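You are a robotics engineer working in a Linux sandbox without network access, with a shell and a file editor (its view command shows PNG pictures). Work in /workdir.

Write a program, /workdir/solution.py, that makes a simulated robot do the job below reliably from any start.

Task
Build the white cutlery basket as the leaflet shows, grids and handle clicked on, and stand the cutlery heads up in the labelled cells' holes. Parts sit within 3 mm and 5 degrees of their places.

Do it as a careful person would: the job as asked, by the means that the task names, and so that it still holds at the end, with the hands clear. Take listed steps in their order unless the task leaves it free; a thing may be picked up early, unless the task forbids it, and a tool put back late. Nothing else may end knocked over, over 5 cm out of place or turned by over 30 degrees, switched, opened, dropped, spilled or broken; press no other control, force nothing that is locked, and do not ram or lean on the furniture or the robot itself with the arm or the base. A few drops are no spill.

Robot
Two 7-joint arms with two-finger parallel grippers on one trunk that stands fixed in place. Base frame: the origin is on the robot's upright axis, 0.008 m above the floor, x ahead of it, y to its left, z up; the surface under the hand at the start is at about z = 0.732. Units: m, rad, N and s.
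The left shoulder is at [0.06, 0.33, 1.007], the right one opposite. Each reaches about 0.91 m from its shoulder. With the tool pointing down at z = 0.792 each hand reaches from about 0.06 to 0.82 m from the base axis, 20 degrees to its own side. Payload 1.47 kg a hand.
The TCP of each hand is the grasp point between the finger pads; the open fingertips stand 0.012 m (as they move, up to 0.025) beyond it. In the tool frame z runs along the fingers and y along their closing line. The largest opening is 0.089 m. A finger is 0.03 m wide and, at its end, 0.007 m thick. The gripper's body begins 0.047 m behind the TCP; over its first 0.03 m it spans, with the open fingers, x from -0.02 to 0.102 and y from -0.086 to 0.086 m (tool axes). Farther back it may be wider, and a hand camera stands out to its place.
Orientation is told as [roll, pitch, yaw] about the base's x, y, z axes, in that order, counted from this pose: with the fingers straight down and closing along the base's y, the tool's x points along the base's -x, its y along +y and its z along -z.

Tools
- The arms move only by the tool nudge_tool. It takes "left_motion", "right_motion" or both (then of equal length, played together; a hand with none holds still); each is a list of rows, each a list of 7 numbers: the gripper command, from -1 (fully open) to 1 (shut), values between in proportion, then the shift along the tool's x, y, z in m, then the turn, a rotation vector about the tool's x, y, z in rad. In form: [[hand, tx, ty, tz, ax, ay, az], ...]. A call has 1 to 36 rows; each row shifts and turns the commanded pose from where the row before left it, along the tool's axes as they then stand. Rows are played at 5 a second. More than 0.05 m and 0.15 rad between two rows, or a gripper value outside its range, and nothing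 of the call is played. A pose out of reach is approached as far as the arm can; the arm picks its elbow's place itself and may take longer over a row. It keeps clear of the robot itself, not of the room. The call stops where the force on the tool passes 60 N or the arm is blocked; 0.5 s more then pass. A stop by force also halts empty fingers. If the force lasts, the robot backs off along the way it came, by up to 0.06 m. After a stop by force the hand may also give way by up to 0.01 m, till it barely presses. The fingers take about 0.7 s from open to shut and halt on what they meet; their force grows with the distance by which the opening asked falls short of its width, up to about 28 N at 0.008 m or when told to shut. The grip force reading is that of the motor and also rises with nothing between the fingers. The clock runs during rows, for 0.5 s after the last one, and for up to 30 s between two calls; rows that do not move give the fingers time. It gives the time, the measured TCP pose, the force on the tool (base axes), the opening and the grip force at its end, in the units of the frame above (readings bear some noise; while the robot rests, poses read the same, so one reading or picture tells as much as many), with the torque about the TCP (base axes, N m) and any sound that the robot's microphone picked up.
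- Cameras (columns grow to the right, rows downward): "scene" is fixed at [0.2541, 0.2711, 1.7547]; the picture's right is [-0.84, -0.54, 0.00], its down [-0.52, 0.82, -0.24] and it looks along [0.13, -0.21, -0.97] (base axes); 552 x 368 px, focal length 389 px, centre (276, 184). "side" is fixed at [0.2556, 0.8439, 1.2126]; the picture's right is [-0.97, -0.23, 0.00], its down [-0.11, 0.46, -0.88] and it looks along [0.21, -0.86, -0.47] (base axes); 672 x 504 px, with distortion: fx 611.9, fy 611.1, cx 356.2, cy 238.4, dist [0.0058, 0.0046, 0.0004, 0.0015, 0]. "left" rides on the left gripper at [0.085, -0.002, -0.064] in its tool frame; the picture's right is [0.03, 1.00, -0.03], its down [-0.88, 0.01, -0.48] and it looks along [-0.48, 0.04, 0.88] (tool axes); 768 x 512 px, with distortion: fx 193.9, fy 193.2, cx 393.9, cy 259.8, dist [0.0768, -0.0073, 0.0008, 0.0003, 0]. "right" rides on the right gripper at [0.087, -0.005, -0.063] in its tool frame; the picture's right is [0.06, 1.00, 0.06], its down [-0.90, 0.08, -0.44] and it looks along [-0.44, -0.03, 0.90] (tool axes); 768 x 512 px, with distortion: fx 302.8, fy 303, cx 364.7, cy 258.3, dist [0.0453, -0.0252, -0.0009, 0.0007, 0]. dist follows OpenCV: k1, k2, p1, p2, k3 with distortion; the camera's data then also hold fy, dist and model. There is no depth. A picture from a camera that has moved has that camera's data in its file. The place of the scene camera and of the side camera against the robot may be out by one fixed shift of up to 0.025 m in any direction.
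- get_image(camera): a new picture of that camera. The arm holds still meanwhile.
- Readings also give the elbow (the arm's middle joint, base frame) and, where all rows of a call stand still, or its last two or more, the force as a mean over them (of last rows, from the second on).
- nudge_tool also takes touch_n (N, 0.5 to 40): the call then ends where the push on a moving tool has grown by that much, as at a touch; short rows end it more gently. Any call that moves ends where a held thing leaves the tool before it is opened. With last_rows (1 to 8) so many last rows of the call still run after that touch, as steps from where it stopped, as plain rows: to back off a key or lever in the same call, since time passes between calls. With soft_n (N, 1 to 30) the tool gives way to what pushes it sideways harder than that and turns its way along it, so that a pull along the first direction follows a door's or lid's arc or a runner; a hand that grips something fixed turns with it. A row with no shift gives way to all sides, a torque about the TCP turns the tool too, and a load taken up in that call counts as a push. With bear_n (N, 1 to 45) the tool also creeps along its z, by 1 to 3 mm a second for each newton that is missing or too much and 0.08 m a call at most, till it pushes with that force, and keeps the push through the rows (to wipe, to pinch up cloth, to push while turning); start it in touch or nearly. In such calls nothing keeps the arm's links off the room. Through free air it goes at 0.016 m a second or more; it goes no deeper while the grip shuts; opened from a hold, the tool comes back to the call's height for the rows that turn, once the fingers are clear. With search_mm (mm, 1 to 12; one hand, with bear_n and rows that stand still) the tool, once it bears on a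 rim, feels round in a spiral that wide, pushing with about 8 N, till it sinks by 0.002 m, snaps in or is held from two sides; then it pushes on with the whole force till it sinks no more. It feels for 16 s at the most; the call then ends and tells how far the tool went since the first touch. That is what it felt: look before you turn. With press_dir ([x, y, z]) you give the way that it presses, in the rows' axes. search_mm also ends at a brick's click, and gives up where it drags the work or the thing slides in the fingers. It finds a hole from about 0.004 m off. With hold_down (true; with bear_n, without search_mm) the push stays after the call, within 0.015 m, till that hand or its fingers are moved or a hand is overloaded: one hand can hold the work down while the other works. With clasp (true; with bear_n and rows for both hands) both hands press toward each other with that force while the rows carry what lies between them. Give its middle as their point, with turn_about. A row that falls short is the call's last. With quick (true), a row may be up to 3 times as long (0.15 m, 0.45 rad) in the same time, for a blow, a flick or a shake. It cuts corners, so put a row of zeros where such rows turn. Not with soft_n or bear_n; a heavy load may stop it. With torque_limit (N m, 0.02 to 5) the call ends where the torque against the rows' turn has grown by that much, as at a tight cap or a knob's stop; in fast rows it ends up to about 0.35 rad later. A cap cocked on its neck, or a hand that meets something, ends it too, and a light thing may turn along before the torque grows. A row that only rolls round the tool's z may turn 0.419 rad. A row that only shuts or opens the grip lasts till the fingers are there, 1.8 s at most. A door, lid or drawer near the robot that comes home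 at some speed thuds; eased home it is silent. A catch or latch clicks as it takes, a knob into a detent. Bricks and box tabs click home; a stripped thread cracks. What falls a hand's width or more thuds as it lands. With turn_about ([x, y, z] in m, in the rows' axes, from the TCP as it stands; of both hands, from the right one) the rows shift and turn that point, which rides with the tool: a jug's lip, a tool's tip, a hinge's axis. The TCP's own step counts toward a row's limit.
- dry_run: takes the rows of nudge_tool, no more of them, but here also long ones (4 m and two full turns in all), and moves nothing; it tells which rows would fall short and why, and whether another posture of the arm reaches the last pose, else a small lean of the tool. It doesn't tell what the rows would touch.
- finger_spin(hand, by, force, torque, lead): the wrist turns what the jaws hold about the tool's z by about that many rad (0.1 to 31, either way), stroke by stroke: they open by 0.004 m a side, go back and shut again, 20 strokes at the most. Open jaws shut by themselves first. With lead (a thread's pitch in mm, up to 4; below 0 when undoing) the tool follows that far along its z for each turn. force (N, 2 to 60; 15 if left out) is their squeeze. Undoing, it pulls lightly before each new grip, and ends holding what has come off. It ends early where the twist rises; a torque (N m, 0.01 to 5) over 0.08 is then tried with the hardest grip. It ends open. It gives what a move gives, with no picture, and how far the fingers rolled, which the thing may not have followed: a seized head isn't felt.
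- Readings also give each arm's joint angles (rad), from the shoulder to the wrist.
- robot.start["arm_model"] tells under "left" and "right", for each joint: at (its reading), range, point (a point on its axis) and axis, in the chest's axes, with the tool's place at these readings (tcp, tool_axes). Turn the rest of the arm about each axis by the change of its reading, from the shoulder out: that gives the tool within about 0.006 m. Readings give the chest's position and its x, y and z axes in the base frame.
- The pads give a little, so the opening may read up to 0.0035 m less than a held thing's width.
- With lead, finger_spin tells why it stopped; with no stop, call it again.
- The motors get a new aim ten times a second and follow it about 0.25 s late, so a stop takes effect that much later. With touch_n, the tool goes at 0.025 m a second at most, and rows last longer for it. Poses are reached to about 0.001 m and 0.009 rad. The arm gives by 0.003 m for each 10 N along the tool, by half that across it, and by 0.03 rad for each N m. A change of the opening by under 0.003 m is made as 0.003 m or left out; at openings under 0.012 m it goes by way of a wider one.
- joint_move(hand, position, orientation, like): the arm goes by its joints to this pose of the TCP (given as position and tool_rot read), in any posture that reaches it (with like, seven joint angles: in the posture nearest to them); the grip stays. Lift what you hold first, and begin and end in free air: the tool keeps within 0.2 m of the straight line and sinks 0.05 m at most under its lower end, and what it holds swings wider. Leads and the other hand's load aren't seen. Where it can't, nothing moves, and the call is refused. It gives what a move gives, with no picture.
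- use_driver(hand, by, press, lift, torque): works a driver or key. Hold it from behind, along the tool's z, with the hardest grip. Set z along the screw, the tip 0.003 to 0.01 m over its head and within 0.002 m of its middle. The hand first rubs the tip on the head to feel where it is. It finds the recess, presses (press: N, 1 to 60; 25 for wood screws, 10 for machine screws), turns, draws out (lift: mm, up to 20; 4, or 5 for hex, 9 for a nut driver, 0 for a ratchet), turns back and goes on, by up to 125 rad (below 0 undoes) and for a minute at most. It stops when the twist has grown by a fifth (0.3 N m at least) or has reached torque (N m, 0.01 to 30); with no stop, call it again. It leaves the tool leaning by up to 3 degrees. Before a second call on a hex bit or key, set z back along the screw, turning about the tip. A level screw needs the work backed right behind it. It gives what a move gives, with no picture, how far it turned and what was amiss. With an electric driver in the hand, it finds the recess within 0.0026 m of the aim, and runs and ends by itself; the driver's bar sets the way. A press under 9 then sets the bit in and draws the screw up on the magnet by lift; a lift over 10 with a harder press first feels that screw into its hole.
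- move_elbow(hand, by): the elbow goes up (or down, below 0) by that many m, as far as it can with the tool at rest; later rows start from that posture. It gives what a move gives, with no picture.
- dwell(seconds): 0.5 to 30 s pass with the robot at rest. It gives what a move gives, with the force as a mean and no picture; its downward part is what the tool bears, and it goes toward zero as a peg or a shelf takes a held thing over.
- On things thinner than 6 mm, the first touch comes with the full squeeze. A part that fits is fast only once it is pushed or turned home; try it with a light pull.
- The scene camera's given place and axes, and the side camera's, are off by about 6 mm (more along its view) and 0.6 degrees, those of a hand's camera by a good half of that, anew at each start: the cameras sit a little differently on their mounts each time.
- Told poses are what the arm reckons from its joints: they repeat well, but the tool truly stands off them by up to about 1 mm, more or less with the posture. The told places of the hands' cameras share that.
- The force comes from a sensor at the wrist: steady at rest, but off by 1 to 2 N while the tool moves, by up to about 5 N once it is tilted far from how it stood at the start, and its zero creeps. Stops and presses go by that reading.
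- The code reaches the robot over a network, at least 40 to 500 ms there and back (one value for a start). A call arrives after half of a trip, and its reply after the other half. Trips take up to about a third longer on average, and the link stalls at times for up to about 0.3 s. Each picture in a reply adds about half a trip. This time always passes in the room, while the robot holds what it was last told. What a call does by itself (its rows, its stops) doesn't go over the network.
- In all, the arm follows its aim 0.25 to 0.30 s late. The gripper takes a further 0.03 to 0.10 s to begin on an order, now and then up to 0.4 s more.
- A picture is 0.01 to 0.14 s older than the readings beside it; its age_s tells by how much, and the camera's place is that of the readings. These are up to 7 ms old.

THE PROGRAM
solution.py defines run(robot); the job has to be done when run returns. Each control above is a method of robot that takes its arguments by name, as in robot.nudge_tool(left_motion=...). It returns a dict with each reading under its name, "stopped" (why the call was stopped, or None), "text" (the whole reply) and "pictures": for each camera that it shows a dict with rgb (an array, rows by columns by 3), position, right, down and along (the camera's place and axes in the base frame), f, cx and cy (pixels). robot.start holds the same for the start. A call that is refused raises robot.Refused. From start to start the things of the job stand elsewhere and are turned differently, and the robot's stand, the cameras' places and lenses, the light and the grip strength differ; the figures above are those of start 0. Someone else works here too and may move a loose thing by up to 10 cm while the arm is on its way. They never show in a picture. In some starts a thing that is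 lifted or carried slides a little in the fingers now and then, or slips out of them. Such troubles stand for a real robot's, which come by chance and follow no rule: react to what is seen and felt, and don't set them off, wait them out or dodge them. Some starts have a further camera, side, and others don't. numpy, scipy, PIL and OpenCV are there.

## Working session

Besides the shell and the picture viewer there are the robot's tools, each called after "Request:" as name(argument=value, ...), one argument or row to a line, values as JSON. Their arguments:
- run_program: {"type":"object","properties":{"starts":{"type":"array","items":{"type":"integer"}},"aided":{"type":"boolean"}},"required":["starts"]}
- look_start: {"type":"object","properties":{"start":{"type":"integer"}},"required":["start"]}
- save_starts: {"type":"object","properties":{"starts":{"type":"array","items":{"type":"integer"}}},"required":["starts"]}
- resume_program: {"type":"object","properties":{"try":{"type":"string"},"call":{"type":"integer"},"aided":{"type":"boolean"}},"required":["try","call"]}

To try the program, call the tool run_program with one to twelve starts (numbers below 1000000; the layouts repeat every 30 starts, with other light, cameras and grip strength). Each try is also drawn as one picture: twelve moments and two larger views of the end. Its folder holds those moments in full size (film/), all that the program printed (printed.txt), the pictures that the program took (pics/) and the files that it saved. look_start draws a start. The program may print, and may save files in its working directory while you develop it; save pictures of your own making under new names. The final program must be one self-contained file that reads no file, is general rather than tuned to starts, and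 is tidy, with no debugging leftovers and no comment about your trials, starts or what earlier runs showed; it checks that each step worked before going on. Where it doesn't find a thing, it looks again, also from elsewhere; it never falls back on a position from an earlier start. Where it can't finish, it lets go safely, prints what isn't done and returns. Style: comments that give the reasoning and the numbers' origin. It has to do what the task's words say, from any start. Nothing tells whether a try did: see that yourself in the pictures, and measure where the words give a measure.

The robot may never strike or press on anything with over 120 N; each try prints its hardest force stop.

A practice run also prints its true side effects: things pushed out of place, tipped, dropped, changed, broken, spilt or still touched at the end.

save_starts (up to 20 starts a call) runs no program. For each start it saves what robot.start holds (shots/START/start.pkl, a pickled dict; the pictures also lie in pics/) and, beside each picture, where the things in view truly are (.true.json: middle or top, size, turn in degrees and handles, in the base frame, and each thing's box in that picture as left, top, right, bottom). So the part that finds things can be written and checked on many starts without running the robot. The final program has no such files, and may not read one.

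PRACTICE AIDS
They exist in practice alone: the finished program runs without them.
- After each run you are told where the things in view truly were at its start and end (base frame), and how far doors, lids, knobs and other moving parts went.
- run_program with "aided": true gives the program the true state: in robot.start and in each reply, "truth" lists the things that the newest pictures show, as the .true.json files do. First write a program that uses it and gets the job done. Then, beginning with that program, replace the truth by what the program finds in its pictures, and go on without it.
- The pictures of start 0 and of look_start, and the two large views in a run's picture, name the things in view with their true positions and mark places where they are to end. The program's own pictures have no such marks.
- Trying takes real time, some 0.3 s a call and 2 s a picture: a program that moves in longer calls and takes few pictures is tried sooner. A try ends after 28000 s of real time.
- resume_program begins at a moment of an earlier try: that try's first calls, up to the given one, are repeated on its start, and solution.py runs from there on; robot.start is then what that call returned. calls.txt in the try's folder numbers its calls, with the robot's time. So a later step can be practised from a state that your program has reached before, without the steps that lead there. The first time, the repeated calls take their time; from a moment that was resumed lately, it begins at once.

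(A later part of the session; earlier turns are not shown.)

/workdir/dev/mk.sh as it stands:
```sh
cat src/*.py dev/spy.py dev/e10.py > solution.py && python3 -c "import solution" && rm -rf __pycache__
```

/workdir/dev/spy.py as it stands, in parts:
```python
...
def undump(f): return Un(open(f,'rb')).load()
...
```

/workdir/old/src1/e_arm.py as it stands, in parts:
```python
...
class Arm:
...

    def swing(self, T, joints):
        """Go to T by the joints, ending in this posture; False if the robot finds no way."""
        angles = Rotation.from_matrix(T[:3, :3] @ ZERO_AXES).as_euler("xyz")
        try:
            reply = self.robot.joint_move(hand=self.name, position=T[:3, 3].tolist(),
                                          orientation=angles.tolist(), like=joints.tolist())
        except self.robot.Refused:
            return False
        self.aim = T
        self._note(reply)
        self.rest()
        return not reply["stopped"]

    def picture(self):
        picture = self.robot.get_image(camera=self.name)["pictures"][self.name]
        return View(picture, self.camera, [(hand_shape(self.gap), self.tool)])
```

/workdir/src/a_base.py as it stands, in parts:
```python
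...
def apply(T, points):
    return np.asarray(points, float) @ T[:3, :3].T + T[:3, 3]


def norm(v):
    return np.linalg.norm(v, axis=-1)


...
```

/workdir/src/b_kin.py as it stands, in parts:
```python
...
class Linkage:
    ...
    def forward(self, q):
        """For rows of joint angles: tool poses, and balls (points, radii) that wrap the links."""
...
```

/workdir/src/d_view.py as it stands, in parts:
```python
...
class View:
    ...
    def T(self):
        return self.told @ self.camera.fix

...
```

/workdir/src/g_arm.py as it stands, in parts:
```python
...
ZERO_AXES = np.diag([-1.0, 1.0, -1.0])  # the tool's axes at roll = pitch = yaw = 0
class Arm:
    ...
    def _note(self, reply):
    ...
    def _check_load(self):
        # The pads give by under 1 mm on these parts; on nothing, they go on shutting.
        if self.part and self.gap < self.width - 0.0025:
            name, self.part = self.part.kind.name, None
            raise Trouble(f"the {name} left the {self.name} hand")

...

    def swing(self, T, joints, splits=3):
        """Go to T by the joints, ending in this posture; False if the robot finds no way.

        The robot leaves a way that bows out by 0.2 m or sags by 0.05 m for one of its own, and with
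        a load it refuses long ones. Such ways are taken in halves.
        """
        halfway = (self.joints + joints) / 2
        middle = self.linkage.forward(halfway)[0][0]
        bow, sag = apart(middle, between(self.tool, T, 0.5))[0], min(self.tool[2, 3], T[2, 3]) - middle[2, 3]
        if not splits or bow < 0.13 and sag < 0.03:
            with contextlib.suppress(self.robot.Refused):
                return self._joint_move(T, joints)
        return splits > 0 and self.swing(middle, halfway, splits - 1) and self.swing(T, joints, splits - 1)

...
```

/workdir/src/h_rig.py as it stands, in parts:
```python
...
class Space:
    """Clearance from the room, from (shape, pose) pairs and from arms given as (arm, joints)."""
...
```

```bash
cd /workdir && cat src/k_job.py
```

```text
# ----------------------------------------------------------------------------------------------
# The job
# ----------------------------------------------------------------------------------------------

# The grey dividers are sought last, when all that may hide them or look like them is known.
NUMBERS = {"grid": 3, "handle": 1, "fork": 2, "spoon": 2, "teaspoon": 2, "divider": 2}


class Seat:
    def __init__(self, kind, place):
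        self.kind, self.place = kind, pose(np.array(place) * kind.shape.unit)
        self.part, self.clicked, self.flaw, self.finishes_tried = None, False, None, []
        self.goals = [Goal(self.place @ twin, [self.place @ step @ twin for step in kind.entry],
                           kind.mouth, kind.guided - MM) for twin in kind.twins[:2]]

    def misfit(self, part, basket):
        """How far the part is over this seat, and how far off the way into it."""
        over = part.middle[2] - apply(basket @ self.place, self.kind.middle)[2]
        return over, norm((part.middle - apply(basket @ self.place, self.kind.middle))[:2])

    def askew(self, basket):
        """How the part is turned against this seat, as a rotation vector in degrees."""
        return np.degrees(rotvec(inv(basket @ self.place) @ self.part.T))

    def holds(self, part, basket):
        over, aside = self.misfit(part, basket)
        return abs(over) < self.kind.guided and aside < 0.006


class Job:
    def __init__(self, robot):
        self.rig = Rig(robot)
        self.scene, self.seats = None, []

    def overview(self):
        """Pictures from high up that show the whole board, and the basket's rough pose in them."""
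        views = []
        for ahead, lean in ((0.42, 0.4), (0.5, 0.6), (0.33, 0.3)):
            for arm in self.rig.arms:
                T = hand_pose(arm.linkage.shoulder * [1, 0.7, 1] + [ahead, 0.05, 0.11], 0, lean)
                stance = self.rig.space(arm).stance(arm, T)
                if stance:
                    arm.swing(T, stance.joints)
            views += [self.rig.picture(arm) for arm in self.rig.arms]
            score, guess = find_board(views, 0.75)
            if score > 0.4:
                return views, guess
        raise Trouble("the board was not found")

    def zone_views(self, arm, middle):
        """Pictures of a patch of the board from the left, the right, above and the front."""
        side = 1 if arm is self.rig.left else -1
        return self.rig.look(arm, middle[None], [(side * 1.3, 0.5, 0.29), (0, 0, 0.3), (-side * 1.4, 0.6, 0.28),
                                                 (0, 0.7, 0.28)])

    def survey(self):
        rig = self.rig
        far, guess = self.overview()
        rig.scene, close = Scene(guess, 1.0), []
        for arm, side in ((rig.right, -1), (rig.left, 1)):
            close += rig.look(arm, rig.scene.point([[0, 0, RIM[2]]]),
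                              [(side * 1.5, 0.6, 0.24), (0, 0, 0.19), (0, 0.65, 0.2), (-side * 1.4, 0.6, 0.25)])
            far += self.zone_views(arm, rig.scene.point([-50, side * 260, 20]))
            rig.park(arm)
        basket, scale, quality = calibrate(close, far, guess)
        if quality < FOUND:
            raise Trouble("the basket's rim was not found")
        rig.scene = self.scene = Scene(basket, scale)
        self.scene.learn_colours(close + far)
        self.scene.search(close + far, self.missing())
        self.scene.lost += list(self.scene.point([(-80, 220, 20), (-80, -260, 20)]))  # for what is still missing
        divider, grid, handle = self.scene.kinds[:3]
        # The leaflet's order. The grids go on from the left, so that the next gap faces the watcher.
        self.seats = ([Seat(divider, (0, y, FLOOR)) for y in (SLOT_Y, -SLOT_Y)]
                      + [Seat(grid, (0, y, RIM[2] - PLUG)) for y in (CELL_Y, 0, -CELL_Y)]
                      + [Seat(handle, (SOCKET[0], 0, HANDLE_SEAT))]
                      + [Seat(kind, (0, y + hole, FLOOR)) for kind, y in self.scene.read_labels(close)
                         for hole in (HOLE_Y, -HOLE_Y)])

    def missing(self):
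        kinds = {kind.name: kind for kind in self.scene.kinds}
        wanted = collections.Counter({kinds[name]: number for name, number in NUMBERS.items()})
        return wanted - collections.Counter(part.kind for part in self.scene.parts)

    def loose(self, kind=None):
        return [part for part in self.scene.parts if not part.seated and kind in (None, part.kind)]

    def find_basket(self):
        """Find the basket anew, near its last place or by the board."""
        scene = self.scene
        views = [view for arm in self.rig.arms for view in self.zone_views(arm, scene.point([0, 0, RIM[2]]))]
        for guess in (scene.basket, find_board(views, scene.basket[2, 3])[1]):
            last = scene.basket
            scene.move_basket(guess)
            scene.sure = share(scene.register(views, *WIDE_SEARCH)) > FOUND
            if scene.sure:
                return
            scene.move_basket(last)
        raise Trouble("the basket was not found again")

    def find_parts(self, kind):
        """Look for lost parts where they were last, then all over till there is one of this kind."""
        scene = self.scene
        zones = list(scene.point([(-50, 260, 20), (-50, -260, 20), (-130, 0, 20), (60, 90, 20), (60, -90, 20)]))
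        while self.missing() and (scene.lost or zones and not self.loose(kind)):
            middle = (scene.lost or zones).pop(0)
            zones.sort(key=lambda zone: norm(zone - middle))
            views = self.zone_views(self.rig.left if middle[1] > 0 else self.rig.right, middle)
            if len(views) > 1:
                scene.search(views, self.missing())
        scene.lost.clear()
        if not self.loose(kind):
            raise Trouble(f"no {kind.name} was found")

    def plan_detour(self, parts, failed):
        """A plan that lays one of the parts where it is easier to take, or moves what hems it in."""
        def distance(other):
            return min(norm(other.middle - part.middle) for part in parts)

        for part in sorted(self.loose(), key=distance):
            for rest in part.kind.rests if distance(part) < 0.12 else ():
                if plan := plan_transfer(self.rig, [part], lay_bys(self.scene, part, rest), failed):
                    return plan
        for part in parts:
            self.drag_clear(part)
        for part in parts:
            self.scene.lose(part)
        raise Trouble(f"there is no way to take the {parts[0].kind.name} as it lay")

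    def drag_clear(self, part):
        """The open hand has no room right beside the basket, but shut fingers can draw a part away from there."""
        if not (plan := plan_drag(self.rig, part)):
            return
        arm, over, way = plan
        self.rig.park(self.rig.other(arm))
        arm.set_gap(0)
        self.rig.travel_over(arm, over)
        if arm.feel(over.T) and not arm.feel(raised(over.T, -HOVER - 0.003), force=3, speed=0.012):
            # 4 N are enough for the pads to hold, and far from the 10 N that slide the board.
            arm.move(pose(way) @ arm.aim, speed=0.03, bear_n=4, press_dir=(-over.T[2, :3]).tolist())
            part.T = pose(way) @ part.T
        arm.move(raised(arm.aim, 0.03), speed=0.05)

    def carry(self, seat, failed):
        """Put a part into the seat. True if it was felt or heard to go home."""
        self.find_parts(seat.kind)
        seat.part = next((part for part in self.loose(seat.kind) if seat.holds(part, self.scene.basket)), None)
        if seat.part:  # pulling it out again could lift the basket
            return False
        for _ in range(4):
            # One that has fallen onto the basket goes first, for it may be in the way of the others.
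            parts = list(filter(self.scene.is_on_basket, self.loose(seat.kind))) or self.loose(seat.kind)
            direct = plan_transfer(self.rig, parts, seat.goals, failed)
            plan = direct or self.plan_detour(parts, failed)
            transfer = Transfer(self.rig, plan)
            try:
                transfer.fetch()
                if direct:
                    home, seat.part = transfer.deliver(), transfer.part
                    return home
                transfer.set_down()
            except Trouble:
                failed.append(plan)
                transfer.give_back()
                if direct and seat.misfit(transfer.part, self.scene.basket)[1] < 0.006:
                    # It left the hand right over its seat, so it may be in it.
                    seat.part, seat.clicked = transfer.part, seat.kind.snaps and plan.arm.heard_snap
                else:
                    self.scene.lose(transfer.part)
                raise
        raise Trouble(f"no {seat.kind.name} can be taken to its place")

    def vacate(self, seat, seen=False):
        if seat.clicked:  # it is fast, so pulling at it would lift the basket
            seat.flaw = "has clicked but was not seen in its place"
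            return
        if not seen:
            self.scene.lose(seat.part)
        seat.part = None
        raise Trouble(f"the {seat.kind.name} is not in its place")

    def locate(self, seat, views=()):
        """Find the part at its seat in both cameras or, failing that, from other places."""
        scene, kind, part, pivot = self.scene, seat.kind, seat.part, shift(z=seat.kind.guided)
        if kind.head:  # it stands on its flat foot, or else it leans by 7 degrees against the hole's edge
            leans = [np.eye(4)] + [turn(rot(EZ * angle) @ EX, 0.12) for angle in spaced(np.pi, 0.8)]
            starts = [lean @ turn(EZ, yaw) for lean in leans for yaw in (0, 0.5, -0.5, 1, -1, 1.5)]
        else:
            starts = [shift(z=height) for height in np.arange(0, kind.guided + 0.004, 0.005)]
        views = list(views) or [self.rig.picture(arm) for arm in self.rig.arms]
        for arm in (None, *self.rig.arms):
            views += self.rig.look(arm, part.middle[None] + 0.05 * EZ, [(0.6, 0.9, 0.2)]) if arm else []
            scene.follow(views)
            place = scene.basket @ seat.place
            # Seen edge-on, a head can't be told from the grid's slits.
            facing = [view for view in views
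                      if not kind.head or abs(unit(apply(inv(place @ pivot), view.T[:3, 3]))[0]) > 0.2]
            fits = [fit_pose(kind.whole, place @ pivot @ start @ inv(pivot), facing, scene.bodies(part), (5, 3, 1.5, 1),
                             (0.001, 0.001, 0.002, 0.05, 0.05, 0.3), pivot) for start in starts if facing]
            if fits := [(T, share(counts)) for T, counts in fits if share(counts) > FOUND]:
                # Of many leaning starts one fits well by chance, so a lean has to fit clearly better.
                part.T = max(fits, key=lambda fit: fit[1] - 0.7 * norm(fit[0][:2, 2]))[0]
                return
        self.vacate(seat)

    def come_over(self, seat, mouth):
        """Bring a hand near the part in its seat; returns what plan_finish does."""
        plan = plan_finish(self.rig, seat.part, seat.place, mouth, seat.finishes_tried)
        if not plan:
            raise Trouble(f"no hand can get at the {seat.kind.name} in its place")
        arm, grip, hover = plan
        seat.finishes_tried.append(grip)
        self.rig.make_room(arm, hover, self.scene.basket @ seat.place @ grip.T, grip.width)
        self.rig.travel_over(arm, hover)
        arm.set_gap(grip.width)
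        return plan

    def push_home(self, seat):
        """Push on the part with shut fingers; True if it clicks or, for a divider, is felt at its seat's height."""
        place, (over, _) = self.scene.basket @ seat.place, seat.misfit(seat.part, self.scene.basket)
        arm, push, hover = self.come_over(seat, max(0, over))
        free, arm.heard_snap, point = arm.force, False, EZ * fingertip(0)
        arm.feel(hover.T)
        touched = not arm.feel(raised(place @ push.T, -0.006), speed=0.015)
        level, depth = (apply(T, point)[2] for T in (place @ push.T, arm.tool))
        if touched and seat.kind.snaps:
            arm.press(point, level - 0.004, free)
        arm.move(hover.T, speed=0.05)
        return arm.heard_snap if seat.kind.snaps else abs(depth - level) < 0.0035

    def square(self, seat):
        """Pinch a piece of cutlery and stand it upright; True if the pads lay flat on its head."""
        place, flat = self.scene.basket @ seat.place, False
        arm, grip, hover = self.come_over(seat, 0.04)
        hole, closing, turned = EZ * seat.kind.guided, grip.T[:3, 1], np.radians(seat.askew(self.scene.basket)[2])
        # The pads take out a lean toward them; one along them has to be followed.
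        lean = np.cross(EZ, seat.part.T[:3, 2] @ place[:3, :3]) @ closing
        leaning = place @ about(hole, turn(closing, lean * (abs(lean) > 0.06)))
        # They also turn a head by themselves, whereas a piece held by its handle is turned by the wrist.
        by_head = abs(closing[0]) > 0.9
        follow, reach = (0, 0) if by_head else (np.clip(turned, -0.35, 0.35), ROD_REACH)
        start = leaning @ turn(EZ, follow) @ grip.T
        if arm.move(hover.T, speed=0.1) and arm.feel(start, start @ shift(z=reach)):
            arm.set_gap(0)
            # A head that is turned by 60 degrees or more jams between the pads; then the wrist helps.
            twist = 0.3 * np.sign(turned) * (by_head and arm.gap > 0.012)
            righted = arm.feel(place @ turn(EZ, -twist) @ grip.T @ shift(z=reach), speed=0.015)
            flat = righted and 0.0003 < arm.gap < 0.008  # the heads are 3 to 6 mm deep
            arm.set_gap(grip.width)
        arm.move(arm.aim @ shift(z=-reach), hover.T, speed=0.05)
        self.rig.face(arm, apply(place, [hole]), (0, 0.9, 0.2))  # from above, its camera sees the head edge-on
        return flat

    def is_upright(self, seat, turned, views=()):
        """Whether the piece is seen to lean by under 4 degrees, and to be turned by less than this many."""
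        self.locate(seat, views)
        off = seat.askew(self.scene.basket)
        return norm(off[:2]) < 4 and abs(off[2]) < turned

    def stand_upright(self, seat):
        """A piece that drops into its hole may spin or tip, so square it till it is seen to be right.

        The cameras tell a head's turn to 2 to 4 degrees; flat pads set it to within 1 degree.
        """
        self.locate(seat)
        for _ in range(8):
            flat = False
            with contextlib.suppress(Trouble):
                flat = self.square(seat)
            if self.is_upright(seat, 20 if flat else 3):
                return
        seat.flaw = "stands askew in its hole"

    def click_home(self, seat):
        """See that the part is in its place, and push on it till it has been heard to click."""
        def check_within(height):
            self.locate(seat)
            over, aside = seat.misfit(seat.part, self.scene.basket)
            if over > height or aside > 0.004:
                self.vacate(seat, seen=True)

        for _ in range(3):
            if not seat.clicked:
                check_within(seat.kind.guided + MM)
                seat.clicked = self.push_home(seat)
        check_within(SEATED + MM * seat.clicked)
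        if not seat.clicked:
            seat.flaw = "is in its place but was not heard to click"

    def fill(self, seat, failed):
        seat.flaw = None
        if not self.scene.sure:
            self.find_basket()
        home = not seat.part and self.carry(seat, failed)
        if seat.kind.head:
            self.stand_upright(seat)
        elif seat.kind.snaps:
            seat.clicked |= home
            self.click_home(seat)
        elif not home and not self.push_home(seat):  # a divider is hidden in its slot, so only touch tells
            self.vacate(seat)
        seat.part.T, seat.part.seated = self.scene.basket @ seat.place, True

    def jolted(self):
        """The seats whose cutlery has been tipped or turned by the work on its neighbours."""
        seats = [seat for seat in self.seats if seat.kind.head and not seat.flaw]
        for arm, side in ((self.rig.left, 1), (self.rig.right, -1)):
            self.rig.face(arm, self.scene.point([[0, 30 * side, 130]]), (-0.5 * side, 0.9, 0.24))
        views = [self.rig.picture(arm) for arm in self.rig.arms]
        for seat in seats:
            seat.flaw = "was not seen to stand upright"
            with contextlib.suppress(Trouble):
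                if self.is_upright(seat, 10, views):
                    seat.flaw = None
        return [seat for seat in seats if seat.flaw]

    def do(self):
        persist(self.survey, 3)
        seats = self.seats
        for _ in range(3):
            for seat in seats:
                persist(functools.partial(self.fill, seat, []), 10)
            if not (seats := self.jolted()):
                return

    def clear_hands(self):
        for arm in sorted(self.rig.arms, key=lambda arm: -arm.tool[2, 3]):
            with contextlib.suppress(Trouble):
                self.rig.park(arm)


def persist(step, attempts):
    for _ in range(attempts - 1):
        try:
            return step()
        except Trouble as trouble:
            print(f"Trying again: {trouble}.")
    return step()


def run(robot):
    job, flaws = Job(robot), []
    try:
        job.do()
    except (Trouble, robot.Refused) as trouble:
        left = [seat.kind.name for seat in job.seats if not (seat.part and seat.part.seated)] if job.seats else NUMBERS
        flaws.append(f"{trouble}; not fitted: {', '.join(left)}")
    job.clear_hands()
    flaws += [f"a {seat.kind.name} {seat.flaw}" for seat in job.seats if seat.flaw]
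    print(f"Not done: {'; '.join(flaws)}." if flaws else "The basket is built and the cutlery stands in it.")
```

```bash
cd /workdir && cp -r src old/src10 && python3 - <<'E'
p='src/g_arm.py'
s=open(p).read()
i=s.index('    def swing(self, T, joints, splits=3):')
s=s[:i]+'''    def swing(self, T, joints):
        """Go to T by the joints, ending in this posture; False if the robot refuses or is stopped.

        Only the straight way between two postures is known to be free. On a long move the robot may
        take a way of its own, up to 0.2 m aside, so the way is cut into steps of at most 0.7 rad.
        """
        postures = np.linspace(self.joints, joints, int(norm(joints - self.joints) / 0.7) + 2)
        steps = zip([*self.linkage.forward(postures)[0][:-1], T], postures)
        try:
            for before, step in itertools.pairwise(steps):
                if not self._joint_move(*step):
                    self._joint_move(*before)  # back from what it has met
                    return False
            return True
        except self.robot.Refused:
            return False
        finally:
            self._note(self.robot.dwell(seconds=0.5))  # the arm follows its aim 0.3 s late

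    def _joint_move(self, T, joints):
        with warnings.catch_warnings(action="ignore"):  # a level tool has no unique angles; any will do
            angles = Rotation.from_matrix(T[:3, :3] @ ZERO_AXES).as_euler("xyz")
        reply = self.robot.joint_move(hand=self.name, position=T[:3, 3].tolist(),
                                      orientation=angles.tolist(), like=joints.tolist())
        self._note(reply)
        self.aim = self.tool if reply["stopped"] else T
        self._check_load()
        return not reply["stopped"]
'''
open(p,'w').write(s)
E
bash dev/mk.sh; cat dev/t65.py; cat dev/tr.sh
```

```text
exec(open('dev/c2.py').read())
J=undump('runs/045_start322/st/381_job.pkl'); S=J.scene; a=J.rig.right; sp=Space(S,[])
q0=np.array([0.115, -0.335, 0.0, 2.595, 0.124, 0.983, 0.182]); q1=np.array([1.87,-0.4,-0.56,2.66,-1.7,1.57,2.3])
A,B=a.linkage.forward([q0,q1])[0]
for s in np.linspace(0,1,11):
    T,b,r=a.linkage.forward(q0+s*(q1-q0)); print('%.1f'%s,T[0,:3,3],'bow %.3f ang %.2f'%apart(T[0],between(A,B,s)),((sp.room(b)-r)[0]*1000).round().min(),'elbow',b[0,0],'wrist',b[0,4],'z',T[0,:3,2])
# tr.sh rundir : condensed trace
grep -v " reg \|gauge\|steer\|lower\|let_go\| press\|fetched\|heard\| post\| park\| insert\|touch" $1/trace.txt | cut -c1-${2:-170} | uniq -f2 -c | sed 's/^ *1 //'
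```

Request:
run_program(
  starts=[322,331,334,339],
  aided=true,
)

```text
start 322: the program ran to its end; ended at 2142 s after 1136 calls; force stops 0; side effects: none; picture: runs/048_start322/film.png
truly, at the start (base frame, m): grey divider middle [0.484, 0.243, 0.787], turned -98.0 degrees; grey divider middle [0.478, 0.201, 0.787], turned -98.0 degrees; blue fork middle [0.419, -0.132, 0.766], turned -98.0 degrees; blue fork middle [0.404, -0.24, 0.766], turned -98.0 degrees; red spoon middle [0.398, -0.275, 0.766], turned -98.0 degrees; red spoon middle [0.412, -0.168, 0.766], turned -98.0 degrees; yellow teaspoon middle [0.393, -0.202, 0.766], turned -98.0 degrees; yellow teaspoon middle [0.388, -0.312, 0.766], turned -98.0 degrees; teal grid middle [0.432, 0.358, 0.757], turned -108.0 degrees; teal grid middle [0.408, 0.142, 0.757], turned 105.0 degrees; teal grid middle [0.52, 0.394, 0.757], turned 67.0 degrees; teal handle middle [0.58, 0.286, 0.798], turned 140.0 degrees; white cutlery basket middle [0.5, 0.025, 0.789], turned -98.0 degrees; cutlery basket board middle [0.455, 0.031, 0.754], turned -98.0 degrees; basket leaflet middle [0.769, 0.073, 0.87], turned -93.0 degrees
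truly, at the end (base frame, m): grey divider middle [0.487, -0.015, 0.791], turned 83.0 degrees; grey divider middle [0.498, 0.068, 0.791], turned -97.0 degrees; blue fork middle [0.503, 0.09, 0.845], turned -98.0 degrees; blue fork middle [0.508, 0.13, 0.845], turned -98.0 degrees; red spoon middle [0.49, 0.005, 0.843], turned -98.0 degrees; red spoon middle [0.495, 0.046, 0.843], turned -98.0 degrees; yellow teaspoon middle [0.477, -0.077, 0.828], turned -98.0 degrees; yellow teaspoon middle [0.483, -0.038, 0.828], turned -98.0 degrees; teal grid middle [0.481, -0.057, 0.833], turned 82.0 degrees; teal grid middle [0.493, 0.026, 0.833], turned -98.0 degrees; teal grid middle [0.505, 0.109, 0.833], turned 82.0 degrees; teal handle middle [0.525, 0.022, 0.845], turned 82.0 degrees; white cutlery basket middle [0.5, 0.025, 0.789], turned -98.0 degrees; cutlery basket board middle [0.455, 0.031, 0.754], turned -98.0 degrees
Trying again: the grid left the left hand.
Trying again: the grid left the left hand.
Trying again: the grid is no longer where it was.
Trying again: the grid left the left hand.
Trying again: the handle did not go in.
The basket is built and the cutlery stands in it.

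start 331: the program ran to its end; ended at 1477 s after 886 calls; force stops 0; side effects: none; picture: runs/048_start331/film.png
truly, at the start (base frame, m): grey divider middle [0.627, 0.205, 0.792], turned -83.0 degrees; grey divider middle [0.632, 0.163, 0.792], turned -83.0 degrees; blue fork middle [0.662, -0.167, 0.771], turned -83.0 degrees; blue fork middle [0.676, -0.272, 0.771], turned -83.0 degrees; red spoon middle [0.679, -0.308, 0.771], turned -83.0 degrees; red spoon middle [0.665, -0.202, 0.771], turned -83.0 degrees; yellow teaspoon middle [0.655, -0.239, 0.771], turned -83.0 degrees; yellow teaspoon middle [0.669, -0.345, 0.771], turned -83.0 degrees; teal grid middle [0.512, 0.038, 0.763], turned 85.0 degrees; teal grid middle [0.468, 0.248, 0.762], turned -173.0 degrees; teal grid middle [0.606, 0.281, 0.763], turned -169.0 degrees; teal handle middle [0.717, 0.25, 0.802], turned 149.0 degrees
truly, at the end (base frame, m): grey divider middle [0.696, -0.04, 0.795], turned -83.0 degrees; grey divider middle [0.685, 0.042, 0.795], turned -83.0 degrees; blue fork middle [0.678, 0.103, 0.848], turned -82.0 degrees; blue fork middle [0.683, 0.062, 0.848], turned -83.0 degrees; red spoon middle [0.687, 0.021, 0.846], turned -83.0 degrees; red spoon middle [0.693, -0.018, 0.846], turned -82.0 degrees; yellow teaspoon middle [0.703, -0.1, 0.832], turned -82.0 degrees; yellow teaspoon middle [0.699, -0.061, 0.832], turned -83.0 degrees; teal grid middle [0.691, 0.001, 0.837], turned -83.0 degrees; teal grid middle [0.701, -0.081, 0.837], turned -83.0 degrees; teal grid middle [0.68, 0.083, 0.837], turned 97.0 degrees; teal handle middle [0.722, 0.005, 0.848], turned 97.0 degrees
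Trying again: the divider is no longer where it was.
Trying again: the divider is no longer where it was.
The basket is built and the cutlery stands in it.

start 334: the program ran to its end; ended at 1677 s after 922 calls; force stops 0; side effects: none; picture: runs/048_start334/film.png
truly, at the start (base frame, m): grey divider middle [0.624, 0.245, 0.786], turned -79.0 degrees; grey divider middle [0.632, 0.203, 0.786], turned -79.0 degrees; blue fork middle [0.685, -0.133, 0.765], turned -79.0 degrees; blue fork middle [0.706, -0.24, 0.765], turned -79.0 degrees; red spoon middle [0.711, -0.276, 0.765], turned -79.0 degrees; red spoon middle [0.69, -0.169, 0.765], turned -79.0 degrees; yellow teaspoon middle [0.683, -0.208, 0.765], turned -79.0 degrees; yellow teaspoon middle [0.704, -0.315, 0.765], turned -79.0 degrees; teal grid middle [0.531, 0.24, 0.757], turned 124.0 degrees; teal grid middle [0.517, 0.03, 0.757], turned 67.0 degrees; teal grid middle [0.622, 0.346, 0.757], turned -73.0 degrees; teal handle middle [0.69, 0.311, 0.797], turned -69.0 degrees; white cutlery basket middle [0.71, 0.042, 0.789], turned -79.0 degrees; cutlery basket board middle [0.666, 0.033, 0.753], turned -79.0 degrees
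truly, at the end (base frame, m): grey divider middle [0.695, 0.082, 0.79], turned -79.0 degrees; grey divider middle [0.712, -0.001, 0.79], turned -79.0 degrees; blue fork middle [0.684, 0.144, 0.844], turned -79.0 degrees; blue fork middle [0.693, 0.103, 0.844], turned -79.0 degrees; red spoon middle [0.7, 0.061, 0.842], turned -79.0 degrees; red spoon middle [0.707, 0.021, 0.842], turned -79.0 degrees; yellow teaspoon middle [0.723, -0.063, 0.827], turned -79.0 degrees; yellow teaspoon middle [0.715, -0.021, 0.827], turned -79.0 degrees; teal grid middle [0.72, -0.042, 0.832], turned 101.0 degrees; teal grid middle [0.687, 0.124, 0.832], turned -79.0 degrees; teal grid middle [0.703, 0.041, 0.832], turned -79.0 degrees; teal handle middle [0.736, 0.047, 0.844], turned -79.0 degrees
Trying again: the handle did not go in.
The basket is built and the cutlery stands in it.

start 339: the program ran to its end; ended at 1305 s after 822 calls; force stops 0; side effects: none; picture: runs/048_start339/film.png
truly, at the start (base frame, m): grey divider middle [0.648, 0.264, 0.794], turned -63.0 degrees; grey divider middle [0.663, 0.242, 0.794], turned -79.0 degrees; blue fork middle [0.718, -0.106, 0.772], turned -79.0 degrees; blue fork middle [0.74, -0.217, 0.772], turned -79.0 degrees; red spoon middle [0.745, -0.254, 0.772], turned -79.0 degrees; red spoon middle [0.724, -0.144, 0.772], turned -79.0 degrees; yellow teaspoon middle [0.716, -0.184, 0.772], turned -79.0 degrees; yellow teaspoon middle [0.73, -0.296, 0.772], turned -79.0 degrees; teal grid middle [0.509, 0.426, 0.762], turned 167.0 degrees; teal grid middle [0.557, 0.081, 0.763], turned 107.0 degrees; teal grid middle [0.662, 0.437, 0.763], turned 152.0 degrees; teal handle middle [0.74, 0.378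, 0.805], turned -120.0 degrees; white cutlery basket middle [0.744, 0.075, 0.796], turned -79.0 degrees; cutlery basket board middle [0.698, 0.066, 0.759], turned -79.0 degrees
truly, at the end (base frame, m): grey divider middle [0.745, 0.031, 0.797], turned -79.0 degrees; grey divider middle [0.729, 0.117, 0.797], turned 101.0 degrees; blue fork middle [0.716, 0.181, 0.853], turned -79.0 degrees; blue fork middle [0.724, 0.139, 0.853], turned -79.0 degrees; red spoon middle [0.741, 0.054, 0.851], turned -79.0 degrees; red spoon middle [0.733, 0.096, 0.851], turned -79.0 degrees; yellow teaspoon middle [0.751, 0.009, 0.836], turned -79.0 degrees; yellow teaspoon middle [0.759, -0.031, 0.836], turned -79.0 degrees; teal grid middle [0.754, -0.012, 0.841], turned -79.0 degrees; teal grid middle [0.737, 0.074, 0.841], turned 101.0 degrees; teal grid middle [0.72, 0.16, 0.841], turned 101.0 degrees; teal handle middle [0.77, 0.08, 0.854], turned 101.0 degrees
Trying again: the grid left the left hand.
The basket is built and the cutlery stands in it.
```

```bash
cd /workdir && cat > dev/t66.py <<'E'
exec(open('dev/c2.py').read())
import glob
for d in sys.argv[1:]:
    qs=undump(glob.glob(d+'/st/*_qs.pkl')[0]); J=undump(sorted(glob.glob(d+'/st/*_job.pkl'),key=lambda f:int(os.path.basename(f).split('_')[0]))[0]); S=J.scene; sp=Space(S,[])
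    a=J.rig.right; q=np.array([r[4] for r in qs]); _,b,r=a.linkage.forward(q)
    w=(apply(inv(S.basket),b)[...,1]+0.645-r); i=w.min(1).argmin()
    dv=[(abs(np.array(x[3 if x[2]=='left' else 4])-x[5]).max(),x[0]) for x in qs if x[1]=='joint_move']
    ql=np.array([r[3] for r in qs]); _,bl,r=J.rig.left.linkage.forward(ql)
    aa=(norm(bl[:,:,None]-b[:,None])-r[:,None]-r).min((1,2))
    print(d,'wall %.0f mm at call %d (%s ball %d)'%(w.min()*1000,qs[i][0],qs[i][1],w[i].argmin()),'jm',len(dv),'dev max %.2f at %d'%max(dv),'p90 %.2f'%np.percentile([x[0] for x in dv],90),'arm-arm %.0f'%(aa.min()*1000))
E
python3 dev/t66.py runs/048_*; for d in runs/048_*; do echo $d; grep -c REFUSED $d/trace.txt; grep "REFUSED\|TROUBLE\|posture\|stopped" $d/trace.txt | grep -v "touch" | cut -c1-220 | head -20; done
```

```text
runs/048_start322 wall 31 mm at call 6 (dwell ball 1) jm 499 dev max 0.54 at 27 p90 0.09 arm-arm 49
runs/048_start331 wall 108 mm at call 48 (joint_move ball 6) jm 397 dev max 0.26 at 51 p90 0.06 arm-arm 29
runs/048_start334 wall 118 mm at call 44 (joint_move ball 6) jm 374 dev max 0.28 at 47 p90 0.05 arm-arm -2
runs/048_start339 wall 106 mm at call 47 (joint_move ball 6) jm 339 dev max 0.19 at 698 p90 0.05 arm-arm 85
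runs/048_start322
1
27 44s !! posture differs [ 1.44 -0.02 -0.5   2.3  -0.78  0.7   1.5 ] [0.895, -0.021, 0.04, 2.3, -0.759, 0.689, 1.484]
144 258s !! posture differs [-0.62 -0.02  0.82  2.29  0.01  0.87  0.06] [-0.262, -0.014, 0.466, 2.295, 0.005, 0.866, 0.063]
195 360s !! joint_move {'stopped': 'stopped (left hand): the held thing left the tool; the commanded pose is now the measured one', 'stopped (left hand)': 'the held thing left the tool; the commanded pose is now the meas
195 360s TROUBLE the grid left the left hand teal 88:88; teal 92:159/97:173/97:198;
266 488s !! nudge_tool {'stopped': 'stopped in row 4 (left hand): the held thing left the tool; the commanded pose is now the measured one'}
266 488s TROUBLE the grid left the left hand teal 87:39; teal 63:147/80:173/75:197;
301 544s TROUBLE the grid is no longer where it was teal 93:156/0:189; teal 0:189;
335 600s !! nudge_tool {'stopped': 'stopped in row 5 (left hand): the held thing left the tool; the commanded pose is now the measured one'}
335 600s TROUBLE the grid left the left hand teal 88:40; teal 90:138/77:152/91:153;
376 669s !! posture differs [ 1.23  0.02 -0.46  2.23 -0.1   1.08 -0.52] [0.719, 0.021, 0.044, 2.231, -0.11, 1.077, -0.517]
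458 837s TROUBLE no place to watch from
476 869s TROUBLE no place to watch from red 86:41; teal 90:87/86:99/94:194;
571 1047s TROUBLE the handle did not go in teal 81:64/91:137;
571 1047s TROUBLE the handle has slid too far in the fingers teal 81:64/91:137;
571 1047s TROUBLE the handle has slid too far in the fingers teal 81:64/91:137;
574 1053s !! joint_move {'stopped': 'stopped (left hand): the held thing left the tool; the commanded pose is now the measured one', 'heard': 'thud', 'stopped (left hand)': 'the held thing left the tool; the commanded po
574 1053s !! posture differs [ 0.55 -0.21  0.1   2.24  0.04  1.11  0.8 ] [0.565, -0.154, 0.066, 2.187, 0.023, 1.107, 1.162]
574 1053s TROUBLE the handle left the left hand teal 81:64/91:137;
709 1288s REFUSED joint_move right  [ 1.06  0.66  0.55  1.92 -1.7   1.88  2.5 ] [0.33 0.15 0.93]
939 1757s !! posture differs [ 1.19  0.01 -0.19  1.98 -0.18  1.35  2.17] [0.798, 0.005, 0.195, 1.976, -0.185, 1.353, 2.173]
runs/048_start331
0
156 233s TROUBLE the divider is no longer where it was grey 35:61; grey 39:60;
215 331s TROUBLE the divider is no longer where it was grey 10:40; grey 14:40;
runs/048_start334
1
359 631s TROUBLE the handle did not go in teal 86:84/95:131;
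359 631s TROUBLE the handle has slid too far in the fingers teal 86:84/95:131;
359 631s TROUBLE the handle has slid too far in the fingers teal 86:84/95:131;
402 708s REFUSED joint_move right  [ 0.93  0.9  -0.02  0.79 -0.68  1.49  0.92] [0.59 0.12 0.99]
runs/048_start339
0
258 388s !! nudge_tool {'stopped': 'stopped in row 5 (left hand): the held thing left the tool; the commanded pose is now the measured one'}
258 388s TROUBLE the grid left the left hand teal 90:152/89:154; teal 90:152/91:154/71:131;
```

```bash
cd /workdir && awk '$1>=325 && $1<=420' runs/048_start334/trace.txt | grep -v " reg " | cut -c1-210; echo; awk '$1>=535 && $1<=640' runs/048_start322/trace.txt | grep -v " reg " | cut -c1-210
```

```text
325 577s  lower [-0.24 -1.42 25.46] r[ 0.1  0.2 -0.1] F[0.2 0.3 0.2] gap11.5 False
328 579s gauge [-0.48 -1.79 50.52] r[0.1 0.1 0.1] F[ 0.4  0.2 -0.2] gap11.5 slid [0.4 0.4 1.2] [-0.1  0.1 -0. ] 87:84/94:133 1 cpu 0.24
329 582s  steer [ 1.5  -0.55 49.82] r[0.1 0.1 0.1] F[ 0.   0.1 -0.2] gap11.5 
330 585s  lower [ 1.38 -0.36 25.52] r[0.1 0.2 0.1] F[0.2 0.5 0.2] gap11.5 False
333 588s gauge [ 1.35 -0.92 51.09] r[0.1 0.1 0. ] F[ 0.5  0.1 -0.5] gap11.5 slid [0.1 0.7 1.1] [-0.1  0.   0. ] 87:84/94:134 1 cpu 0.23
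334 590s  steer [-2.12  0.08 50.39] r[0.1 0.1 0. ] F[ 0.4  0.3 -0.4] gap11.5 
335 593s  lower [-1.83  0.14 25.39] r[ 0.1  0.  -0.1] F[ 1.   0.5 -0.3] gap11.5 False
338 596s gauge [-1.96 -0.12 51.09] r[0.  0.  0.1] F[ 0.4  0.2 -0.4] gap11.5 slid [0.4 0.4 1.3] [-0.1  0.   0. ] 85:84/94:132 1 cpu 0.24
339 598s  steer [ 1.96  1.13 49.89] r[0.  0.  0.1] F[ 0.3  0.2 -0.2] gap11.5 
340 602s  lower [ 1.83  0.62 26.31] r[-0.1  0.1  0. ] F[0.  0.2 0.2] gap11.5 False
343 604s gauge [ 2.12  0.75 50.49] r[0.1 0.1 0. ] F[ 0.6  0.4 -0.4] gap11.5 slid [-0.1  0.5  1.5] [-0.   0.2  0.1] 89:84/94:133 1 cpu 0.26
344 606s  steer [-1.96 -1.29 49.39] r[0.1 0.1 0. ] F[ 0.3  0.2 -0.3] gap11.5 
345 610s  lower [-1.66 -1.35 25.69] r[0.1 0.1 0. ] F[0.8 0.4 0.1] gap11.5 False
348 612s gauge [-1.7  -1.93 50.57] r[0.  0.  0.1] F[ 0.6  0.2 -0.3] gap11.5 slid [0.2 0.3 1.3] [-0.1  0.1  0. ] 86:84/94:133 1 cpu 0.24
349 615s  steer [ 0.99 -2.27 49.47] r[0.  0.  0.1] F[ 0.3  0.2 -0.4] gap11.5 
350 618s  lower [ 1.62 -2.8  27.18] r[-0.   0.   0.1] F[0.5 0.3 0.6] gap11.5 False
353 620s gauge [ 2.2  -3.15 50.54] r[0.1 0.1 0. ] F[ 0.6  0.2 -0.3] gap11.5 slid [-0.   0.4  1.4] [-0.1  0.1  0. ] 91:84/94:134 1 cpu 0.24
354 623s  steer [-1.    1.77 49.84] r[0.1 0.1 0. ] F[ 0.4 -0.3 -0.3] gap11.5 
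356 623s gauge [-1.    1.86 49.97] r[0.  0.  0.1] F[ 0.4 -0.3 -0.3] gap11.5 slid [0.2 0.5 1. ] [-0.1 -0.   0. ] 86:84/95:131 1 cpu 0.25
357 626s  steer [-1.02  1.76 49.97] r[0.  0.  0.1] F[ 0.5 -0.1 -0.2] gap11.5 
358 629s  lower [-0.54  1.07 25.19] r[-0.1 -0.   0. ] F[ 1.2 -0.7  0.2] gap11.5 False
359 631s TROUBLE the handle did not go in teal 86:84/95:131;
359 631s TROUBLE the handle has slid too far in the fingers teal 86:84/95:131;
359 631s TROUBLE the handle has slid too far in the fingers teal 86:84/95:131;
369 658s  lower [-0.37 -0.28 -0.28] r[0.  0.1 0.1] F[0.5 0.3 0.7] gap11.5 False
372 664s  let_go [-0.37 -0.28 -0.28] r[0.  0.1 0.1] F[ 0.6  0.1 -0.2] gap21.1 
402 708s REFUSED joint_move right  [ 0.93  0.9  -0.02  0.79 -0.68  1.49  0.92] [0.59 0.12 0.99]

535 983s gauge [-0.01  1.23 50.5 ] r[ 0.1 -0.1  0.1] F[ 0.1 -0.4  0.3] gap11.3 slid [-0.8  0.2  0.5] [-0.   0.2 -0.2] 79:63/89:136 1 cpu 0.22
536 986s  steer [-0.18 -1.19 49.  ] r[ 0.1 -0.   0.1] F[ 0.1 -0.3  0.1] gap11.3 
537 989s  lower [ 0.76 -1.46 25.7 ] r[ 0.1 -0.   0.1] F[-0.1 -0.1  0.6] gap11.3 False
540 992s gauge [ 1.05 -1.77 50.5 ] r[ 0.1 -0.1  0.1] F[ 0.1 -0.4  0.1] gap11.3 slid [-0.7  0.2  0. ] [-0.1  0.2 -0.2] 81:63/88:136 1 cpu 0.24
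541 995s  steer [ 1.83  0.63 49.6 ] r[ 0.1 -0.2  0.1] F[ 0.1 -0.4  0.2] gap11.3 
542 998s  lower [ 1.45 -0.27 26.1 ] r[0.1 0.  0.1] F[-0.4 -0.7  0.6] gap11.3 False
545 1000s gauge [ 1.23 -0.22 50.61] r[ 0.2 -0.1  0.1] F[ 0.1 -0.2  0. ] gap11.3 slid [-0.6  0.1  0.1] [-0.1  0.3 -0.2] 82:63/88:135 1 cpu 0.24
546 1003s  steer [-1.84 -0.57 49.81] r[ 0.2 -0.2  0. ] F[ 0.2 -0.1  0. ] gap11.3 
547 1007s  lower [-1.56 -0.43 25.91] r[ 0.2 -0.2  0. ] F[ 0.3 -0.4  0.4] gap11.3 False
550 1009s gauge [-2.   -0.08 50.47] r[ 0.2 -0.1  0. ] F[ 0.1 -0.3  0.2] gap11.3 slid [-0.4  0.1  0.4] [ 0.   0.3 -0.2] 76:63/87:134 1 cpu 0.25
551 1012s  steer [ 1.09  2.37 49.77] r[ 0.2 -0.1  0. ] F[ 0.2 -0.6  0.1] gap11.3 
552 1016s  lower [ 1.24  1.03 26.07] r[0.1 0.1 0. ] F[-0.9 -1.4  0.9] gap11.3 False
555 1018s gauge [ 1.12  0.97 51.16] r[0.  0.  0.1] F[ 0.1 -0.4 -0.2] gap11.3 slid [-0.7  0.2  0.3] [-0.1  0.3 -0.2] 78:63/87:136 1 cpu 0.23
556 1021s  steer [-1.71 -1.94 49.86] r[0.  0.  0.1] F[ 0.1 -0.4 -0.1] gap11.3 
557 1025s  lower [-0.83 -1.09 25.66] r[ 0.3 -0.3  0.1] F[ 0.6 -0.1  0. ] gap11.3 False
560 1027s gauge [-1.9  -1.4  50.81] r[ 0.3 -0.2 -0. ] F[ 0.2 -0.4 -0.1] gap11.3 slid [-0.6  0.2  0.4] [-0.1  0.4 -0.1] 72:64/88:135 1 cpu 0.24
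561 1030s  steer [ 2.12 -1.25 49.61] r[ 0.3 -0.2 -0. ] F[ 0.2 -0.3 -0.1] gap11.3 
563 1030s gauge [ 2.06 -1.48 50.13] r[ 0.3 -0.3  0. ] F[ 0.2 -0.3 -0.1] gap11.3 slid [-0.8  0.1 -0.1] [-0.1  0.4 -0.1] 82:64/90:135 1 cpu 0.24
564 1033s  steer [ 1.55 -2.2  50.03] r[-0.1  0.   0. ] F[ 0.  -0.5 -0.1] gap11.3 
565 1036s  lower [ 1.68 -1.68 26.83] r[-0.1  0.   0. ] F[-0.3 -0.1  0.4] gap11.3 False
568 1038s gauge [ 1.04 -1.52 50.73] r[-0.1  0.1  0. ] F[ 0.4 -0.4  0.2] gap11.3 slid [-0.9  0.1  0.3] [-0.1  0.4 -0.1] 81:64/91:137 1 cpu 0.24
569 1041s  steer [-2.1   1.47 49.63] r[-0.1  0.1  0. ] F[ 0.1 -0.2  0. ] gap11.3 
570 1045s  lower [-1.63  0.9  26.73] r[-0.2 -0.  -0.1] F[ 0.5 -1.1  0.4] gap11.3 False
571 1047s TROUBLE the handle did not go in teal 81:64/91:137;
571 1047s TROUBLE the handle has slid too far in the fingers teal 81:64/91:137;
571 1047s TROUBLE the handle has slid too far in the fingers teal 81:64/91:137;
574 1053s !! joint_move {'stopped': 'stopped (left hand): the held thing left the tool; the commanded pose is now the measured one', 'heard': 'thud', 'stopped (left hand)': 'the held thing left the tool; the co
574 1053s !! posture differs [ 0.55 -0.21  0.1   2.24  0.04  1.11  0.8 ] [0.565, -0.154, 0.066, 2.187, 0.023, 1.107, 1.162]
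574 1053s TROUBLE the handle left the left hand teal 81:64/91:137;
640 1156s search 4 {'handle': 1} -> 12 cpu 1.59
640 1156s PLAN handle left cost 0.0 at [-93.3  38.1   0.2] tilt2 yaw-52 open 39.36 to [32.7  0.  46.6] tilt0 yaw172 h 0.0 cpu 0.11
```

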